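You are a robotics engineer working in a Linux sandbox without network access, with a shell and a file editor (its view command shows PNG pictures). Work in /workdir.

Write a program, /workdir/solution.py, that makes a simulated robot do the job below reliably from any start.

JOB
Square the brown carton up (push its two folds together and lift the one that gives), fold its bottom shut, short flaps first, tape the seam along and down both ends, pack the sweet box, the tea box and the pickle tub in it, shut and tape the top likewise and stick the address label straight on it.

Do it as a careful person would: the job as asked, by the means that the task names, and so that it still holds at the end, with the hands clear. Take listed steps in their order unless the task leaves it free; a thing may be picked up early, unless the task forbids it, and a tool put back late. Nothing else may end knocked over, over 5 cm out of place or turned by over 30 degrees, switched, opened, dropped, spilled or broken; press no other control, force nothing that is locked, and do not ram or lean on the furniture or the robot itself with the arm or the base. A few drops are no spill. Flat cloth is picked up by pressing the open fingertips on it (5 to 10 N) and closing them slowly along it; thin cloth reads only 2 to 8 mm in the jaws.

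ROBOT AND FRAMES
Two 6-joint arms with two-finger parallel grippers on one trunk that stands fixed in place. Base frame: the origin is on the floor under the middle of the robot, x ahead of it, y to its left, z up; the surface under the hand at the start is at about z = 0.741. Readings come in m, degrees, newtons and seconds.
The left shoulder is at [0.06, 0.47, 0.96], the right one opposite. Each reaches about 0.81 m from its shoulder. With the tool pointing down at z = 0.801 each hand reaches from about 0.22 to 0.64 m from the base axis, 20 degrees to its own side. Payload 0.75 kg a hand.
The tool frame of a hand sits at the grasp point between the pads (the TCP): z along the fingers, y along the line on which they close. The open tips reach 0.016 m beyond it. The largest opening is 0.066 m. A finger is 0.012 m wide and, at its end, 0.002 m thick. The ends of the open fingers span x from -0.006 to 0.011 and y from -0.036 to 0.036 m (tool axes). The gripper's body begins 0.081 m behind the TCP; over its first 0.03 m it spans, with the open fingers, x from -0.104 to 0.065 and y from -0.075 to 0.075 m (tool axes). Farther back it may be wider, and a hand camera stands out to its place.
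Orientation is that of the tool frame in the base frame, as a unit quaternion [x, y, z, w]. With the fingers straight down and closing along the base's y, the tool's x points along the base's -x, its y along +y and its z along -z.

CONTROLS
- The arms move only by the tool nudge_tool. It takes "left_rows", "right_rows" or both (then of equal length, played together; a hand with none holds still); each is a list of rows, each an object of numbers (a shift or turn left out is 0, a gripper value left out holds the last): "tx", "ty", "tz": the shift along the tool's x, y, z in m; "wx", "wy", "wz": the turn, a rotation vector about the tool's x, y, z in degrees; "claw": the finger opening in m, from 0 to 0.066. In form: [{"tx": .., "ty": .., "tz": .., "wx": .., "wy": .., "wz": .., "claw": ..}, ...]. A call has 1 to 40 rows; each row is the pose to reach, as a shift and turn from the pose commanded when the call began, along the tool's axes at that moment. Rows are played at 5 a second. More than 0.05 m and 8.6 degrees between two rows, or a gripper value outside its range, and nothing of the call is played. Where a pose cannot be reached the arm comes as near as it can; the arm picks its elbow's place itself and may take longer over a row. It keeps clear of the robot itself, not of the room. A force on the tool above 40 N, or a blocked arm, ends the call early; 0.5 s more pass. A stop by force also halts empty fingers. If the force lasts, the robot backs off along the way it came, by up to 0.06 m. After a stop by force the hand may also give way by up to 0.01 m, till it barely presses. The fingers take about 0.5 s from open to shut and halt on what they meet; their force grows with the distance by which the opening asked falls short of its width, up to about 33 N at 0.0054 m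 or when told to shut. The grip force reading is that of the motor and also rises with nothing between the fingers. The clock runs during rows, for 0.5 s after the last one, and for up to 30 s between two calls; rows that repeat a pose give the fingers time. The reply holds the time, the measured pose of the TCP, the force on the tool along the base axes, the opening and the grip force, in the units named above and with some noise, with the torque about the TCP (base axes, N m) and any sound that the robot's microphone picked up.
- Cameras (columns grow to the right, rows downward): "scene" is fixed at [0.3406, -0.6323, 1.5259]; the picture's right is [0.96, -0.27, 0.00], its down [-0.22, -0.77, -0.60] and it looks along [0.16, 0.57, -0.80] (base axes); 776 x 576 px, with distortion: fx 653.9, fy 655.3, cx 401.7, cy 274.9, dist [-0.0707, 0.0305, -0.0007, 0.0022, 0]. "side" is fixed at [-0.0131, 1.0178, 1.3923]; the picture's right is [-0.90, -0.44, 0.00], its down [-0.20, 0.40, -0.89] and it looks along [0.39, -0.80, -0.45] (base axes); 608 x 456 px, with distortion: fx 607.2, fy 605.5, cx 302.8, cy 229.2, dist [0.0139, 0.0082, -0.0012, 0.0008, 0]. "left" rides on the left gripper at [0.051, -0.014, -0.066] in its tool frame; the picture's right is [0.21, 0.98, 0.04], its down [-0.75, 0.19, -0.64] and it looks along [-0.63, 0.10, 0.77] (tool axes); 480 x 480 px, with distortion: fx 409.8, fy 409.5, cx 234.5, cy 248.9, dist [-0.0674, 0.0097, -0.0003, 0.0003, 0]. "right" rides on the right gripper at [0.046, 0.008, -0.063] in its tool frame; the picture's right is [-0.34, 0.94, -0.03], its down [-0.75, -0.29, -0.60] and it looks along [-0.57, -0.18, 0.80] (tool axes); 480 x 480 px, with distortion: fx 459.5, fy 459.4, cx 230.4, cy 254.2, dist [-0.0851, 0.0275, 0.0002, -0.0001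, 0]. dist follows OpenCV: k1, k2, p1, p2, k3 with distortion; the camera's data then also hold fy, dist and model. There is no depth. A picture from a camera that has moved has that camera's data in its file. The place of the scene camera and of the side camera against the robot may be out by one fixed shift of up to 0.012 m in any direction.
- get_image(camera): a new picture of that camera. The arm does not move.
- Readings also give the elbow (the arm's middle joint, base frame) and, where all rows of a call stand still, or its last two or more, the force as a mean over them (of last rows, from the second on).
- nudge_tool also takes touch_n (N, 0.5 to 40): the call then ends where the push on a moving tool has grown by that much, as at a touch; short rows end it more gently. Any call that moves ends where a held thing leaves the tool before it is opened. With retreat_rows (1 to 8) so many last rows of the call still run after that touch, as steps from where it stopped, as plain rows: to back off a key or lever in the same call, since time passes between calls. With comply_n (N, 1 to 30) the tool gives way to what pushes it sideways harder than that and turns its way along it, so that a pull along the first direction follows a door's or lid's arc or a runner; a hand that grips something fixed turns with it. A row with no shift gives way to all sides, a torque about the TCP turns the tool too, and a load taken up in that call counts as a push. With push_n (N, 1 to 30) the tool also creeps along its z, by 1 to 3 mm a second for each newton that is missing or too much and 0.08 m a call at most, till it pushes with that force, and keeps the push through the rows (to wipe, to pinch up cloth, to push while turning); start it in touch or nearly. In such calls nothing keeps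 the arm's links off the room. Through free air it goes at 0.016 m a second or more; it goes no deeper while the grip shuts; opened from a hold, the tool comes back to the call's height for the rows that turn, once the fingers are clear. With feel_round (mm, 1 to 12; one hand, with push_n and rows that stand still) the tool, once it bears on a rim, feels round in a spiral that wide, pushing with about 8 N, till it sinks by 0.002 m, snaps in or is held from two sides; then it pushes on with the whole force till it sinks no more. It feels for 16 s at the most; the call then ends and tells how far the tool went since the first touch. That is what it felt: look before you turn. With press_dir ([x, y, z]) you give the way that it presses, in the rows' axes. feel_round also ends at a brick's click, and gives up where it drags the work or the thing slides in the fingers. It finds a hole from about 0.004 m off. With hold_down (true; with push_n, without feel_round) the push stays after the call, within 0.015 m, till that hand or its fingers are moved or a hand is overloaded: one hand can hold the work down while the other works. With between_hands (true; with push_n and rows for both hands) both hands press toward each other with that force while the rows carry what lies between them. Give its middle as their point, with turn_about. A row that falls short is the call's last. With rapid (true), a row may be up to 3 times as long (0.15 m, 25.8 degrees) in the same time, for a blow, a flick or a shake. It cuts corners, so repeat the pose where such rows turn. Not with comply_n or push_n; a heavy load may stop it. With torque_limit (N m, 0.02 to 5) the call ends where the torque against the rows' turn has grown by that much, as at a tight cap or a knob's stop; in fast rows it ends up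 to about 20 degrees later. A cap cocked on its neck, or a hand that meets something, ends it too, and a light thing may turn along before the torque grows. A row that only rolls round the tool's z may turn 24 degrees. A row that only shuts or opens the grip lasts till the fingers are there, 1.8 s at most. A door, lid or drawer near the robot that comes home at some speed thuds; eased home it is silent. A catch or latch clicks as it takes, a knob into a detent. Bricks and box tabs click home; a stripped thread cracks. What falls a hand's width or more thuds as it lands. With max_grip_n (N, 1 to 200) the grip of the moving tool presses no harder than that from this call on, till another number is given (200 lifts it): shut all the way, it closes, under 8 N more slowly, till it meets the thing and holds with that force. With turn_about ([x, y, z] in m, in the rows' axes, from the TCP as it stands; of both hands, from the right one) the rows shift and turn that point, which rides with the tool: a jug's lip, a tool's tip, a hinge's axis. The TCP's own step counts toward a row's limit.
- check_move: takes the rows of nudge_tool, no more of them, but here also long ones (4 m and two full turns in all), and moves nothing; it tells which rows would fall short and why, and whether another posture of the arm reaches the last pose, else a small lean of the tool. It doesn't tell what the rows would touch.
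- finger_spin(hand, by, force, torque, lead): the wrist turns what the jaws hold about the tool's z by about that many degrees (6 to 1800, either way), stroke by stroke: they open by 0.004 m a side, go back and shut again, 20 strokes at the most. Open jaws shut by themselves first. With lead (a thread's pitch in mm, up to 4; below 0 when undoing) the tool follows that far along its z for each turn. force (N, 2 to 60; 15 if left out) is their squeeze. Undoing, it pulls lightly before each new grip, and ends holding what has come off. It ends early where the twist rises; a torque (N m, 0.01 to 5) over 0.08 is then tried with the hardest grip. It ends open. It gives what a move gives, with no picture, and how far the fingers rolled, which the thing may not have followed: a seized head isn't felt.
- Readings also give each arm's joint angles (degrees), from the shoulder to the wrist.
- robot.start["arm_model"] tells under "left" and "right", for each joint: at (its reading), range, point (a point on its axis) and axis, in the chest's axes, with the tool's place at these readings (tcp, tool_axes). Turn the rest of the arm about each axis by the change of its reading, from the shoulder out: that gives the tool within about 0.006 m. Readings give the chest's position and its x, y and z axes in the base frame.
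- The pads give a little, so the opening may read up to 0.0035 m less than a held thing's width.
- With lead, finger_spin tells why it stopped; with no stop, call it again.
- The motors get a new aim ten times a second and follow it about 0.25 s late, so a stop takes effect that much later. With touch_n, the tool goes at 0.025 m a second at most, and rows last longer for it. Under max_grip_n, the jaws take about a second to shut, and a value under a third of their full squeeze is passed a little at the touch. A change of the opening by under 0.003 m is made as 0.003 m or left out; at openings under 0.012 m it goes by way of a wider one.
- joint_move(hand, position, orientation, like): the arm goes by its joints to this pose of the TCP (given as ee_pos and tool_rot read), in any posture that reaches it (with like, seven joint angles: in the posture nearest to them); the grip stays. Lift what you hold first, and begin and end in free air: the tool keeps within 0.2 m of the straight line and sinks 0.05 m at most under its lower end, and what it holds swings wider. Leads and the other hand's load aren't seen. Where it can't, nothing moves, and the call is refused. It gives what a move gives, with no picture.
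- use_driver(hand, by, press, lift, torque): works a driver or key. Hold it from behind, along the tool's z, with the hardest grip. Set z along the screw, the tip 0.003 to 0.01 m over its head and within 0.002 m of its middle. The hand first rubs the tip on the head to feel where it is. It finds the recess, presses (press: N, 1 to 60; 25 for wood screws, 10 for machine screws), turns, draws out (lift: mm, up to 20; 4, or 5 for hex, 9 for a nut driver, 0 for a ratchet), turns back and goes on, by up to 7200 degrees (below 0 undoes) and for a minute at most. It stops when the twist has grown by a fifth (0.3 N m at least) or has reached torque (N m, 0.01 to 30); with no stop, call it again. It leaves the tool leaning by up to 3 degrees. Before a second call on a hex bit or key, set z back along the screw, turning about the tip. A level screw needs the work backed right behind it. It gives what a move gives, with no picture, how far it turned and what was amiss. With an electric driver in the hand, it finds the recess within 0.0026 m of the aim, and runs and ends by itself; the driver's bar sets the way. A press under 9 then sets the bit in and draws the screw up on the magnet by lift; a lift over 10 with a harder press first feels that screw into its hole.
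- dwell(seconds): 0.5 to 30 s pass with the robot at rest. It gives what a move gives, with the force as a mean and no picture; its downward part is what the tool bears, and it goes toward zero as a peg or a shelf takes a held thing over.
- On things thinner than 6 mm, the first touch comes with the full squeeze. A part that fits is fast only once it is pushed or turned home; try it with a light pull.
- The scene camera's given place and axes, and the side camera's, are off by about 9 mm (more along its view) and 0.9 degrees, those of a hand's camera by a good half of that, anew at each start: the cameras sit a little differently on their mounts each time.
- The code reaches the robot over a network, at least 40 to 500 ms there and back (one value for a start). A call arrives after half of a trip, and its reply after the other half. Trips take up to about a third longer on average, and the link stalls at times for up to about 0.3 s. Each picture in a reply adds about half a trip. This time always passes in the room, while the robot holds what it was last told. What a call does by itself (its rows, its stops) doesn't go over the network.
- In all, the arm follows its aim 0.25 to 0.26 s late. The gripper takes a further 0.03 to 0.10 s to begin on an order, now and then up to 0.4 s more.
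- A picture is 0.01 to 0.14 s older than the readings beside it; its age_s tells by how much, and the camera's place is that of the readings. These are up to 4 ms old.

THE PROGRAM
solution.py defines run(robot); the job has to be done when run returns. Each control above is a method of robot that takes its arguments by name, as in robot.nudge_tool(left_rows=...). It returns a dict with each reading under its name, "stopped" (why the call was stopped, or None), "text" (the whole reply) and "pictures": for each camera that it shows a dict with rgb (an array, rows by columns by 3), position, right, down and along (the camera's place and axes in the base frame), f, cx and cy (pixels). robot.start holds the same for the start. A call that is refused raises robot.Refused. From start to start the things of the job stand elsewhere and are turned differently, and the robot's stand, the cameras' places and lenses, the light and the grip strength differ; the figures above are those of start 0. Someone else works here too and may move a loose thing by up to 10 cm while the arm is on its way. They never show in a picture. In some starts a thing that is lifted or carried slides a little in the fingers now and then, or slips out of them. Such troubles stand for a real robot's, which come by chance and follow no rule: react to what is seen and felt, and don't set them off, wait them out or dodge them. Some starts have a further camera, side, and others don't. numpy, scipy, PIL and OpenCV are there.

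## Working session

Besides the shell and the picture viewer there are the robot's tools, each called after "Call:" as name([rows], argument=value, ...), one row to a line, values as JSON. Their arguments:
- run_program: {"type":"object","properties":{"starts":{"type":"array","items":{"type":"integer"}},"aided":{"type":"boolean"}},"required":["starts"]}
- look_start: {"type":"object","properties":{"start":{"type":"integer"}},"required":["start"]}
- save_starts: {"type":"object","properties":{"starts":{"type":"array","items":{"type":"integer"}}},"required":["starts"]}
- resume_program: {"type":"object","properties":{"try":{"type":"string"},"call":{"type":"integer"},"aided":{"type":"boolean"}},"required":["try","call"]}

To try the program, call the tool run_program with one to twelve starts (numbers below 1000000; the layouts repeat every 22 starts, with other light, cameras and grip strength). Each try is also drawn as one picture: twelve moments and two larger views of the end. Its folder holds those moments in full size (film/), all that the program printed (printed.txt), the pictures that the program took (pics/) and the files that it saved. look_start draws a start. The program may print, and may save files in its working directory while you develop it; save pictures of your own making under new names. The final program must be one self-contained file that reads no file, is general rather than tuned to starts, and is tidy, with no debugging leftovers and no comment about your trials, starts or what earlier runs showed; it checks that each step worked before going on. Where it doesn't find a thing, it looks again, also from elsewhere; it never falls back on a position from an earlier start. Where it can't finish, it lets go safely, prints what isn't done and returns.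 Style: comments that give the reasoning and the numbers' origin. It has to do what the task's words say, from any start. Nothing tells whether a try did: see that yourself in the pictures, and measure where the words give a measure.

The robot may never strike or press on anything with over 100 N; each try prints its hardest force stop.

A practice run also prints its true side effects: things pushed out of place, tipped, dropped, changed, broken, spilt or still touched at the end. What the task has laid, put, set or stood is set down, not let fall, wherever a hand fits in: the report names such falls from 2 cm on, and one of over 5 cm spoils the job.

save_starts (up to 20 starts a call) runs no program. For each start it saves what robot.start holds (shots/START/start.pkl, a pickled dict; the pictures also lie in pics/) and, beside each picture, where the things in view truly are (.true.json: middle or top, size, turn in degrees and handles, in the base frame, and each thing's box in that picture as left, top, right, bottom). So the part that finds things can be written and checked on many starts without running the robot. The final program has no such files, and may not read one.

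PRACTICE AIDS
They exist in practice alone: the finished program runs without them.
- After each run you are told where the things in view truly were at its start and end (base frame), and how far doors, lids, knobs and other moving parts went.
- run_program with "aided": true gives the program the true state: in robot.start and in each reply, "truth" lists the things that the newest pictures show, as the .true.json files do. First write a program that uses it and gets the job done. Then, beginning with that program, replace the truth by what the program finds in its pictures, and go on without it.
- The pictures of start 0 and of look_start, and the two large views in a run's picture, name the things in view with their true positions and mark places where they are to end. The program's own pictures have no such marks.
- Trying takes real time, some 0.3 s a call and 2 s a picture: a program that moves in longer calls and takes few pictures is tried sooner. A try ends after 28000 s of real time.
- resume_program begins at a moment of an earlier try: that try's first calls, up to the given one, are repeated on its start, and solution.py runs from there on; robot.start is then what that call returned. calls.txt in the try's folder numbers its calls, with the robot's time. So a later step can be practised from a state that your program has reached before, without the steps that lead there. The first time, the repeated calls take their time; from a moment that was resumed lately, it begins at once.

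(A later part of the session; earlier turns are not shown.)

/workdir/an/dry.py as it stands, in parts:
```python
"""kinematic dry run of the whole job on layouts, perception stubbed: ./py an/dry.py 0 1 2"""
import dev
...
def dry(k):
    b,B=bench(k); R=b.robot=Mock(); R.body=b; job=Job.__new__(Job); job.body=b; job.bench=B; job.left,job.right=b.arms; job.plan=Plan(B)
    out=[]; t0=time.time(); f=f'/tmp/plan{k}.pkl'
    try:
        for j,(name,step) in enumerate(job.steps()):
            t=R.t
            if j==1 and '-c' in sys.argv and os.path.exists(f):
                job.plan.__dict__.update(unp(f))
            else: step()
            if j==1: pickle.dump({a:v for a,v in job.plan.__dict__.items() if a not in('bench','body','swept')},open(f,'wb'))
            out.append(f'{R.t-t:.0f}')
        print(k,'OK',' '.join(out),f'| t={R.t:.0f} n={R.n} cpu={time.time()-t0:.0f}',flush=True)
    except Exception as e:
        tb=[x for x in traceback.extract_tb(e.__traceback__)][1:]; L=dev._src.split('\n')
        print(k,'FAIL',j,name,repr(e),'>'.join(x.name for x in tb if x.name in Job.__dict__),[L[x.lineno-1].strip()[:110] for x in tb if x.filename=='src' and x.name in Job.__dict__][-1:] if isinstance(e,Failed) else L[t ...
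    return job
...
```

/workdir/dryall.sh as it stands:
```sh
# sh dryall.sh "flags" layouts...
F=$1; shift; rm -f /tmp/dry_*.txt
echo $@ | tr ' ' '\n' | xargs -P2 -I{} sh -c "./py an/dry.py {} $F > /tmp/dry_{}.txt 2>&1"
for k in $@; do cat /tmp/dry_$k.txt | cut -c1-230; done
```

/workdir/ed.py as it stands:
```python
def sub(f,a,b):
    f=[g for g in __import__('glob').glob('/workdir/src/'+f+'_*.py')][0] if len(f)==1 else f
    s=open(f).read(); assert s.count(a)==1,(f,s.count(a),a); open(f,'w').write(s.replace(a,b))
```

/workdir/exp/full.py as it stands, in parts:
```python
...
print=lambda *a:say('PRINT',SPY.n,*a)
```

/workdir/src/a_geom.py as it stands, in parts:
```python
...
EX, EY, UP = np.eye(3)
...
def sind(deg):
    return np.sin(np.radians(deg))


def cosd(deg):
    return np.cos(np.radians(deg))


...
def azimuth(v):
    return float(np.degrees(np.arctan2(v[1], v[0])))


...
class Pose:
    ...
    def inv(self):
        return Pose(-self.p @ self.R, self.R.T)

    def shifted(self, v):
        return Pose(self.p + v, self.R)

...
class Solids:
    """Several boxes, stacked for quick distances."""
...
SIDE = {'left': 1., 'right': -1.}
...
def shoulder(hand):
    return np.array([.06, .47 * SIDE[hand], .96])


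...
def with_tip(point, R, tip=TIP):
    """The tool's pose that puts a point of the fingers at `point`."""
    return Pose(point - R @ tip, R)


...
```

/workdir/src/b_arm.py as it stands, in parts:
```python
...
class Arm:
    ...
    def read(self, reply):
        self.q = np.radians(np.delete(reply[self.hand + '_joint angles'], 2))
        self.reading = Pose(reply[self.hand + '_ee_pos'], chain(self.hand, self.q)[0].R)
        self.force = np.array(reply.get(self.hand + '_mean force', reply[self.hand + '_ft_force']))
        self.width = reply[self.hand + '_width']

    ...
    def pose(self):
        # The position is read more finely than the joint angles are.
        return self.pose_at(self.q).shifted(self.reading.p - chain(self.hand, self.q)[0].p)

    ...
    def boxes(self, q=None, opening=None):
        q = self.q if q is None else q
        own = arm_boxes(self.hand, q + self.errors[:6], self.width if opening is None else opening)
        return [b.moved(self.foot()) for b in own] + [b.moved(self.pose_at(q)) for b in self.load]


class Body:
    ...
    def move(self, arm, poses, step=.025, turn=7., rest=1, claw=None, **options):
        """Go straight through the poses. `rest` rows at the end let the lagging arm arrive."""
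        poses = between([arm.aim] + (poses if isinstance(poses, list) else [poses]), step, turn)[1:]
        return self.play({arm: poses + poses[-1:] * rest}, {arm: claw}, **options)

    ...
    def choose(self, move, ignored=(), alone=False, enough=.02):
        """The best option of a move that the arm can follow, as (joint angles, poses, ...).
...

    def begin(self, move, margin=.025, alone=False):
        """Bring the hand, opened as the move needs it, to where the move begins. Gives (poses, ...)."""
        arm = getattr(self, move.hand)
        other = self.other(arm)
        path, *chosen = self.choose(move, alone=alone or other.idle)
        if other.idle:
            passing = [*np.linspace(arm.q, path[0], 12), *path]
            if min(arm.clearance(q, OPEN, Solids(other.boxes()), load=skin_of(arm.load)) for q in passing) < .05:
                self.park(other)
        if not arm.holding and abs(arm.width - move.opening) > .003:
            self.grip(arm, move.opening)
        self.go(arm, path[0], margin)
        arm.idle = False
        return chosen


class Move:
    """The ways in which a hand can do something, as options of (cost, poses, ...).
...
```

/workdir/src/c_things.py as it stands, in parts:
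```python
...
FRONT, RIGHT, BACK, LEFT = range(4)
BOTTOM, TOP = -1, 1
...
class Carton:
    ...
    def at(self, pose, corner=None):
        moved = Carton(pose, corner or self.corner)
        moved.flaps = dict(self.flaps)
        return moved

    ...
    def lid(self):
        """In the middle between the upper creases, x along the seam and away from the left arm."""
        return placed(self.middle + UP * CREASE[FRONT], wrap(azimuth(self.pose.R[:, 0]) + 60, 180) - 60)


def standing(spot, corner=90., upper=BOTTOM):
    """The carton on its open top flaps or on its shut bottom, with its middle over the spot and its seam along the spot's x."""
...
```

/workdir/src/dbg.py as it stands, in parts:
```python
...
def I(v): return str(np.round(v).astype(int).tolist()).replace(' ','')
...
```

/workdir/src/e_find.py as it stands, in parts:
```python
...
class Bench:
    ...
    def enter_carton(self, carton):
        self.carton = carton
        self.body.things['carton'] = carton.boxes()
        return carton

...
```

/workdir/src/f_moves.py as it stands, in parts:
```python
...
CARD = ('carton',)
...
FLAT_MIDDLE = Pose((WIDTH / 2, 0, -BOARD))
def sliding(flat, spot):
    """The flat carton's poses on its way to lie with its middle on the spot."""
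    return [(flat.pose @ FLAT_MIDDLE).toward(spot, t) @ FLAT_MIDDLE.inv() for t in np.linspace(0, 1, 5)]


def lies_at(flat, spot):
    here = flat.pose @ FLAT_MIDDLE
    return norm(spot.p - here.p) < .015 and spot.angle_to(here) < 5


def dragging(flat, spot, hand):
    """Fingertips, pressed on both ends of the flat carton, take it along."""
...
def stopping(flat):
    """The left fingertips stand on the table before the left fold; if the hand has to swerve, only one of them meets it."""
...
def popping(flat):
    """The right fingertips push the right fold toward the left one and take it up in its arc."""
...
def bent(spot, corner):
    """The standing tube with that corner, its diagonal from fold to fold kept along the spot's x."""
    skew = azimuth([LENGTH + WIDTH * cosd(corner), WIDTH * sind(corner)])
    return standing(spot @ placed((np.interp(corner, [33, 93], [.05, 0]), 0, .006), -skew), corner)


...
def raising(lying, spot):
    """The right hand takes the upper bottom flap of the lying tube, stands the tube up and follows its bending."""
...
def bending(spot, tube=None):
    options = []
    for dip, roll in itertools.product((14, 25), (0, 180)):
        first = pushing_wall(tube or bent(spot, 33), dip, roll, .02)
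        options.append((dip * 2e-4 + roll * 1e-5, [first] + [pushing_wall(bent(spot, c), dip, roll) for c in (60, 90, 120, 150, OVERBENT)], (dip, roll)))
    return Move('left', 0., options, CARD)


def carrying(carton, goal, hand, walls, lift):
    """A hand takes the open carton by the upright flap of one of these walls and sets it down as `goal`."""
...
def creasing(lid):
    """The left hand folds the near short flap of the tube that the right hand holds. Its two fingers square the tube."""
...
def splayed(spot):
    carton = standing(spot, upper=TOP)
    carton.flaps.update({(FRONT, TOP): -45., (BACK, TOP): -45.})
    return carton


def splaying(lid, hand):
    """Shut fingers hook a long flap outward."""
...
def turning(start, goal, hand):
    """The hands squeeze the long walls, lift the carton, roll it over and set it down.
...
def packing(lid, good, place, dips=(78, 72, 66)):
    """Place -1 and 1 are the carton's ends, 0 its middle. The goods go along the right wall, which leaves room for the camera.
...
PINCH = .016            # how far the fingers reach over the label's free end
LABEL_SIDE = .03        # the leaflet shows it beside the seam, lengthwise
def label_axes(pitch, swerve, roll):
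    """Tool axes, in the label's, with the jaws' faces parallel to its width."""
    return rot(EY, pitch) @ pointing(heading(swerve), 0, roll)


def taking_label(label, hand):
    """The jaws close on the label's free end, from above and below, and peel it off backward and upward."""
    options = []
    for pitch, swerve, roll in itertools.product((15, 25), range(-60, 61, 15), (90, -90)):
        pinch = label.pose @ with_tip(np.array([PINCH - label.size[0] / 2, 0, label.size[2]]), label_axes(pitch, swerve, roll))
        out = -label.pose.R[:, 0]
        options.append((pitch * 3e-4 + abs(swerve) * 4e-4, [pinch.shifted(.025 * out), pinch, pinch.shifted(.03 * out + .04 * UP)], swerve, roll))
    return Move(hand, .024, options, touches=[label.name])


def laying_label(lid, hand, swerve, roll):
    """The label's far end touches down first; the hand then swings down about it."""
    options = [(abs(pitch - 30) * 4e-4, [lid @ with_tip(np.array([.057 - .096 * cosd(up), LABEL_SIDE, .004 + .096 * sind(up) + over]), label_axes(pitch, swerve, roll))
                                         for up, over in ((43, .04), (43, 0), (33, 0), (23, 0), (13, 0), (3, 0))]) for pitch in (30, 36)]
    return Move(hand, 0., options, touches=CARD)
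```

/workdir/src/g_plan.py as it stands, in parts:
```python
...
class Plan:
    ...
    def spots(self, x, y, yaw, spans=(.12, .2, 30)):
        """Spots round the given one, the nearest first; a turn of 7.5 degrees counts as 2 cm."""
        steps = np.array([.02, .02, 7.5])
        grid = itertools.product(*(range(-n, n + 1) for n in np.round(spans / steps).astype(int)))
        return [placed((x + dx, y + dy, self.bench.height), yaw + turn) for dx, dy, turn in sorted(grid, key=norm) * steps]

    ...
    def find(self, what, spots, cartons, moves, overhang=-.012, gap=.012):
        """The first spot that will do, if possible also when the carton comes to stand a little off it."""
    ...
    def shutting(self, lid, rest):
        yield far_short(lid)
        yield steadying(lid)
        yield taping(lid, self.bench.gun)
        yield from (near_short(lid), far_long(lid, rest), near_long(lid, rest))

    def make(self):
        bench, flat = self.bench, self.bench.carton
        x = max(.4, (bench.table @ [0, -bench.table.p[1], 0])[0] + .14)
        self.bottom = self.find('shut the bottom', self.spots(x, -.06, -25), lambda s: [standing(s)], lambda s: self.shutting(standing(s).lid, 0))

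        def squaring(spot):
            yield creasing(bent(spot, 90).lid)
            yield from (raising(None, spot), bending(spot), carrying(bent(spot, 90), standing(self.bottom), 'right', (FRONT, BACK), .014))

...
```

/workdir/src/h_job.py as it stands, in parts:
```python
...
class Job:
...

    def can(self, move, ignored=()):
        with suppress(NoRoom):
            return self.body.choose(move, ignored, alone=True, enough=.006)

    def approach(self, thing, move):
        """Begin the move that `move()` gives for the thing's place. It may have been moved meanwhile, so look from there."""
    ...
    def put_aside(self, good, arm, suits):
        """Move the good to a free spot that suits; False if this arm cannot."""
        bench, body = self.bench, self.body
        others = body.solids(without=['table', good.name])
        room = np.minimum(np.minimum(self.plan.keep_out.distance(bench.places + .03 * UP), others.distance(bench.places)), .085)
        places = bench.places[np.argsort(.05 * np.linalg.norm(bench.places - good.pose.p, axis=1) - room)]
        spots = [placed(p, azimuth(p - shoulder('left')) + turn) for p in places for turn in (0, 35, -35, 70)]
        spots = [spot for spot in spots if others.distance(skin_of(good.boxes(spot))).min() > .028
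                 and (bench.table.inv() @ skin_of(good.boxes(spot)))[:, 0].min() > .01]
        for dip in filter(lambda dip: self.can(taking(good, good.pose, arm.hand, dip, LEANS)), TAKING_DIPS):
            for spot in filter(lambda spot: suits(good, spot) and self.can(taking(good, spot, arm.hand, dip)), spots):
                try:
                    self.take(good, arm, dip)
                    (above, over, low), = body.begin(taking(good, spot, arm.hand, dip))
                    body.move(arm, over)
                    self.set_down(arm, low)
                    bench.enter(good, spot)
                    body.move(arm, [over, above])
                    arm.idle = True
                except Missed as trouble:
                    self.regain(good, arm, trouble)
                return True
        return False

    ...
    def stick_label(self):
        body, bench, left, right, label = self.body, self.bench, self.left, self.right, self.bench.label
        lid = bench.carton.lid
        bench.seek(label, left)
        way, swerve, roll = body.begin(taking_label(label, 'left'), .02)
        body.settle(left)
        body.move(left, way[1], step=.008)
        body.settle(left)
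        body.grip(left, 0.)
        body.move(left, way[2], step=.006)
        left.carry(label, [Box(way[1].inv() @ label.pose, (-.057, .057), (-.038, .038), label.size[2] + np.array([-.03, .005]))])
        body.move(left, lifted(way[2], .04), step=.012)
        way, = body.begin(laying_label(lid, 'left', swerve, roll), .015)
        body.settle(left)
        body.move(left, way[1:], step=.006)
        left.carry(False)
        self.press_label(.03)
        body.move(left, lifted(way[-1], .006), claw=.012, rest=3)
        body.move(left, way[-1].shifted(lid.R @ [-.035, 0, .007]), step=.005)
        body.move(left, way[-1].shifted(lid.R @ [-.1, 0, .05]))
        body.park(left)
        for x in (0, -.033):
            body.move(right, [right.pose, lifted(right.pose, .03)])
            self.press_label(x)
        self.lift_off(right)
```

```bash
cd /workdir && cat > /tmp/e.py <<'E'
from ed import sub
import re
sub('h','''    def can(self, move, ignored=()):
        with suppress(NoRoom):
            return self.body.choose(move, ignored, alone=True, enough=.006)

''','')
s=open('src/h_job.py').read().replace('self.can(','self.body.can('); open('src/h_job.py','w').write(s)
sub('b','''    def begin(self, move''','''    def can(self, move, ignored=()):
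        with suppress(NoRoom):
            return self.choose(move, ignored, alone=True, enough=max(move.least, .006))

    def begin(self, move''')
s=open('/workdir/src/f_moves.py').read(); a=s.index('def taking_label'); 
s=s[:a]+'''def laying_label(lid, swerve, roll):
    """The label's far end touches down first; the hand then swings down about it."""
    options = [(abs(pitch - 30) * 4e-4, [lid @ with_tip(np.array([.057 - .096 * cosd(up), LABEL_SIDE, .004 + .096 * sind(up) + over]), label_axes(pitch, swerve, roll))
                                         for up, over in ((43, .04), (43, 0), (33, 0), (23, 0), (13, 0), (3, 0))]) for pitch in (30, 36)]
    return Move('left', 0., options, touches=CARD)


def taking_label(label, lid, can):
    """The jaws close on the label's free end, from above and below, and peel it off backward and upward.

    They come to it askew if need be, but only in a manner in which they `can` lay it on the lid.
    """
    options = []
    manners = [manner for manner in itertools.product(range(-60, 61, 15), (90, -90)) if can(laying_label(lid, *manner))]
    for pitch, (swerve, roll) in itertools.product((15, 25, 33), manners):
        pinch = label.pose @ with_tip(np.array([PINCH - label.size[0] / 2, 0, label.size[2]]), label_axes(pitch, swerve, roll))
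        out = -label.pose.R[:, 0]
        options.append((pitch * 3e-4 + abs(swerve) * 4e-4, [pinch.shifted(.025 * out), pinch, pinch.shifted(.03 * out + .04 * UP)], swerve, roll))
    return Move('left', .024, options, touches=[label.name], least=.006)
'''
open('/workdir/src/f_moves.py','w').write(s)
sub('h',"taking_label(label, 'left')","taking_label(label, lid, body.can)")
sub('h',"laying_label(lid, 'left', swerve, roll)","laying_label(lid, swerve, roll)")
s=open('/workdir/src/g_plan.py').read(); a=s.index('    def make'); 
s=s[:a]+'''    def squaring(self, spot):
        yield creasing(bent(spot, 90).lid)
        yield from (raising(None, spot), bending(spot), carrying(bent(spot, 90), standing(self.bottom), 'right', (FRONT, BACK), .014))

    def opening(self, spot):
        flat = self.bench.carton
        lying = flat.at(spot @ FLAT_MIDDLE.inv())
        yield from (popping(lying), stopping(lying), raising(flat.at(lying.pose, 20), self.bend))
        yield from (dragging(flat, spot, hand) for hand in SIDE if not lies_at(flat, spot))

    def finishing(self, spot):
        carton = standing(spot, upper=TOP)
        yield from self.shutting(carton.lid, -45)
        carton.flaps = dict.fromkeys(carton.flaps, 90.)
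        self.body.things['carton'] = carton.boxes()
        yield taking_label(self.bench.label, carton.lid, lambda move: self.body.can(move, self.loose[1:]))

    def filling(self, spot):
        carton = standing(spot, upper=TOP)
        yield from (packing(carton.lid, good, place) for good, place in zip(self.bench.goods, (1, -1, 0)))
        yield from (splaying(carton.lid, hand) for hand in SIDE)
        yield from (turning(standing(self.bottom), carton, hand) for hand in SIDE)
        yield carrying(carton, standing(self.top, upper=TOP), 'left', (LEFT,), 0)

    def make(self):
        """The searches start where both arms reach best, with the seam pointing at the left shoulder."""
        bench, flat = self.bench, self.bench.carton
        x = max(.4, (bench.table @ [0, -bench.table.p[1], 0])[0] + .14)
        self.bottom = self.find('shut the bottom', self.spots(x, -.06, -25), lambda s: [standing(s)], lambda s: self.shutting(standing(s).lid, 0))
        for near in (0, .08):
            # Nearer to the right shoulder the hand can hold the tube more steeply, which helps where the trunk is in its way.
            self.bend = self.find('square the carton', self.spots(x - near, -.06 - near, -65),
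                                  lambda s: [bent(s, c) for c in (33, 90, 135)], self.squaring, .02)
            with suppress(() if near else Failed):
                self.flat = self.find('open the carton', [flat.pose @ FLAT_MIDDLE] + self.spots(x + .04, -.16, -72),
                                      lambda s: [flat.at(pose) for pose in sliding(flat, s)[2:]], self.opening, .07, .002)
                break
        self.top = self.find('shut the top', self.spots(x, -.04, -25), lambda s: [standing(s, upper=TOP)], self.finishing)
        self.fill = self.find('fill the carton', self.spots(*self.top.p[:2], azimuth(self.top.R[:, 0])), lambda s: [splayed(s)], self.filling, .035, .008)
        bench.enter_carton(flat)
        self.keep_out = Solids([b for b in self.swept if b.pose.p[2] - np.abs(b.pose.R[2]) @ b.half < bench.height + .07])
'''
open('/workdir/src/g_plan.py','w').write(s)
sub('an/dry.py',"print(k,'OK',' '.join(out),","print(k,'OK',' '.join(f'{n} {I([*s.p[:2]*1e3,azimuth(s.R[:,0])])}' for n,s in vars(job.plan).items() if isinstance(s,Pose)),")
E
./py /tmp/e.py; time sh dryall.sh "" $(seq 0 21)
```

```text
0 OK bottom [433,-80,-32] bend [433,-60,-65] flat [473,-160,-72] top [433,-40,-25] fill [393,0,-3] | t=807 n=364 cpu=11
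1 OK bottom [400,-60,-25] bend [400,-80,-65] flat [420,-166,-72] top [400,-40,-25] fill [360,0,-10] | t=786 n=354 cpu=10
2 OK bottom [400,-80,-40] bend [360,-60,-65] flat [420,-265,-75] top [400,-80,-40] fill [360,60,-10] | t=807 n=366 cpu=12
3 OK bottom [400,-60,-25] bend [400,-60,-65] flat [440,-120,-72] top [400,-40,-25] fill [380,20,-18] | t=826 n=375 cpu=14
4 OK bottom [460,-120,-25] bend [460,-60,-65] flat [500,-160,-72] top [480,-80,-32] fill [400,20,-2] | t=827 n=376 cpu=28
5 OK bottom [448,-100,-32] bend [428,-60,-65] flat [448,-140,-72] top [448,-40,-32] fill [388,20,-10] | t=781 n=349 cpu=15
6 OK bottom [420,-60,-32] bend [400,-60,-65] flat [550,-219,-73] top [420,-40,-25] fill [380,20,-18] | t=813 n=369 cpu=12
7 OK bottom [400,-60,-25] bend [360,-100,-72] flat [420,-160,-72] top [400,-60,-18] fill [340,-40,-2] | t=881 n=406 cpu=16
8 FAIL 1 planning where to work Failed('there is no room on the table to open the carton') prepare ['self.plan.make()']
9 OK bottom [494,-60,-40] bend [454,-60,-65] flat [512,-184,-87] top [494,-40,-32] fill [414,20,-2] | t=774 n=349 cpu=23
10 OK bottom [487,-60,-40] bend [467,-40,-65] flat [466,-194,-70] top [487,-40,-32] fill [427,40,-2] | t=822 n=376 cpu=32
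11 OK bottom [380,-60,-25] bend [400,-60,-65] flat [420,-160,-72] top [380,-100,-32] fill [320,-40,-10] | t=853 n=387 cpu=16
12 OK bottom [483,-60,-40] bend [463,-60,-65] flat [503,-140,-72] top [483,-80,-32] fill [403,20,-2] | t=793 n=358 cpu=25
13 OK bottom [461,-60,-32] bend [461,-60,-65] flat [501,-160,-72] top [461,-60,-32] fill [401,20,-2] | t=786 n=356 cpu=17
14 OK bottom [400,-60,-25] bend [400,-60,-65] flat [440,-140,-64] top [400,-40,-25] fill [380,20,-18] | t=830 n=378 cpu=12
15 OK bottom [400,-60,-25] bend [400,-80,-72] flat [440,-160,-64] top [400,-40,-25] fill [340,-20,-10] | t=832 n=377 cpu=13
16 OK bottom [420,-60,-32] bend [400,-60,-65] flat [440,-160,-72] top [400,-20,-25] fill [380,20,-18] | t=852 n=390 cpu=11
17 OK bottom [432,-60,-32] bend [412,-60,-65] flat [432,-140,-64] top [432,-40,-25] fill [372,0,-10] | t=797 n=360 cpu=16
18 OK bottom [400,-60,-25] bend [400,-60,-65] flat [400,-60,-64] top [400,-40,-25] fill [380,20,-18] | t=804 n=363 cpu=17
19 OK bottom [442,-80,-32] bend [422,-60,-65] flat [462,-140,-72] top [442,-60,-25] fill [382,0,-3] | t=797 n=360 cpu=17
20 OK bottom [400,-100,-40] bend [380,-60,-65] flat [440,-240,-72] top [360,-100,-40] fill [320,-40,-10] | t=830 n=376 cpu=26
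21 OK bottom [451,-100,-32] bend [431,-80,-65] flat [471,-120,-72] top [451,-40,-32] fill [391,0,-10] | t=882 n=404 cpu=23
real	3m40.009s
user	7m10.222s
sys	0m1.001s
```

```bash
cd /workdir && ls && cat mk.sh && wc src/* exp/full.py && cat exp/full.py
```

```text
__pycache__
an
crop.py
dev.py
dryall.sh
ed.py
exp
last.sh
lg.sh
mk.sh
mock.py
mont.py
near.py
old
pics
py
res.py
resume.pkl
runs
shots
solution.py
src
start0
tr.py
v
if [ $1 = full ]; then X=; else X=exp/$1.py; fi
cat src/[a-z]_*.py src/dbg.py exp/full.py $X > solution.py
[ -n "$4" ] && echo "PRE='''$4'''" >> solution.py
if [ -n "$2" ]; then D=$(ls -d runs/$2 2>/dev/null || ls -d runs/$2*); if [ -f $D/ck/$3.pkl ]; then cp $D/ck/$3.pkl resume.pkl; else cp $D/ck_$3.pkl resume.pkl && grep "CK $3 " $D/log.txt; fi; fi
python3 -m py_compile solution.py
   300   1549  10791 src/a_geom.py
   333   2075  16775 src/b_arm.py
   122    442   6893 src/bot1.py
   165    974   6733 src/c_things.py
    16     64    912 src/cal0.py
   299   2151  16488 src/d_sight.py
   129    545   7870 src/dbg.py
   301   2212  17554 src/e_find.py
   366   2855  19432 src/f_moves.py
   103    677   5907 src/g_plan.py
   535   3184  29683 src/h_job.py
    43    138   2213 src/kin.py
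    60    270   4020 exp/full.py
  2772  17136 145271 total

MAKE=Job
STOP=None; PRE=''
def truth_carton(T):
    T={n[13:]:t for n,t in T.items() if n.startswith('brown carton')}; N=('front','right','back','left')
    w=next((90+f*(T[f'{n} wall']['now']-90) for n,f in(('left',1),('right',1),('back',-1)) if f'{n} wall' in T),None)
    if w is None: return None
    c=Carton(Pose(),w); A=[];B=[]
    for k,n in enumerate(N):
        t=T.get(n+' wall' if k else '')
        if t: A.append(c.wall(k).p); B.append(t['centre'])
        for e,en in((-1,'bottom'),(1,'top')):
            t=T.get(f'{n} {en} flap'); c.flaps[k,e]=t['now'] if t else np.nan
            if t: A.append(c.flap_box(k,e).pose.p); B.append(t['centre'])
    A,B=np.array(A),np.array(B); R=Rotation.align_vectors(B-B.mean(0),A-A.mean(0))[0].as_matrix()
    c.pose=Pose(B.mean(0)-R@A.mean(0),R); return c
def merged(views):
    T={}
    for v in views: T.update(v.truth)
    return T
_picture=Sight.picture
def picture(self,arm=None):
    v=_picture(self,arm); v.n=SPY.n; v.truth=dict(SPY.now); return v
Sight.picture=picture
def gauge(): return getattr(JOB,'G',Pose())
_track=Bench.track
def track(self,views,shift=.015,corners=None,flaps=None):
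    last=self.carton; t0=time.time(); c=_track(self,views,shift,corners,flaps); t=truth_carton(merged(views))
    os.makedirs('tr',exist_ok=True); pickle.dump(([v.n for v in views],[(v.rgb,v.told,v.q,v.arm and v.arm.hand,v.focal,v.centre,v.dist,v.pose,v.robot) for v in views],last,(shift,corners,flaps),t,gauge(),c),open(f'tr/{SPY.n}.pkl','wb'))
    s=f'track #{SPY.n} v{len(views)} {time.time()-t0:.0f}s share {self.share:.2f}'
    if c: s+=f' moved {I((c.middle-last.middle)*1e3)} {wrap(azimuth(c.pose.R[:,0])-azimuth(last.pose.R[:,0]),180):.0f} corner {c.corner:.0f} flaps {I([c.flaps[k] for k in flaps or {}])}'
    if t:
        e=c or last; e=e.at(gauge()@e.pose); up=abs(e.pose.R[2,1])>.5
        s+=f' | ERR {I((e.middle-t.middle)*1e3)} {wrap(azimuth(e.pose.R[:,0])-azimuth(t.pose.R[:,0]),180):.1f} true corner {t.corner:.0f} tilt {np.degrees(np.arccos(min(1,abs(t.pose.R[2,1 if up else 2])))):.0f} flaps '+str([round(t.flaps[t.facing(-e.wall(k[0]).R[:,2])],0) for k in flaps or {}]).replace('.0','').replace(' ','')
    say(s); return c
Bench.track=track
def report(tag,thing,views,ok):
    t=merged(views).get({'tape gun':'red tape gun'}.get(thing.name,thing.name)); s=f'{tag} #{SPY.n} {thing.name} {ok}'
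    if t and ok and hasattr(JOB,'G'):
        p=gauge()@thing.pose; s+=f' ERR {I((p.p-t["centre"])[:2]*1e3)} {wrap(azimuth(p.R[:,0])-t["yaw"]-90*(thing.name=="address label"),thing.period):.0f}'
        if norm((p.p-t["centre"])[:2])<.004 and (thing.period<90 or abs(wrap(azimuth(p.R[:,0])-t["yaw"]-90*(thing.name=="address label"),thing.period))<3): return ok
    if hasattr(JOB,'G') or not ok: say(s)
    return ok
_spot=Bench.spot; Bench.spot=lambda s,thing,views:report('spot',thing,views,_spot(s,thing,views))
_confirm=Bench.confirm; Bench.confirm=lambda s,thing,view:report('confirm',thing,[view],_confirm(s,thing,view))
def main(job):
    steps=job.steps(); exec(PRE,globals(),dict(job=job,body=job.body,bench=job.bench,left=job.left,right=job.right))
    for k in range(getattr(job,'k',0),STOP or len(steps)):
        job.k=k; checkpoint(job,f's{k}'); say('--',steps[k][0]); steps[k][1]()
        if k==0:
            t=truth_carton(SPY.T)
            if t: job.G=t.pose@job.bench.carton.pose.inv(); say('gauge',I((job.G@job.bench.carton.middle-job.bench.carton.middle)*1e3),round(azimuth(job.G.R[:,0]),1))
            class V: truth=SPY.T
            for g in(*job.bench.goods,job.bench.gun,job.bench.label): report('survey',g,[V],True)
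        if k==1: job.plan.swept=[]; say(' '.join(f'{n} {I([*s.p[:2]*1e3,azimuth(s.R[:,0])])}' for n,s in vars(job.plan).items() if isinstance(s,Pose)))
_taped=Bench.taped
def taped(s):
    s.contrast=[]; ok=_taped(s); say('taped',SPY.n,ok,*[' '.join(I(np.nan_to_num(v,nan=-9)*10).replace('-90','_') for v in f)+' |' for f in s.contrast]); return ok
Bench.taped=taped
print=lambda *a:say('PRINT',SPY.n,*a)
```

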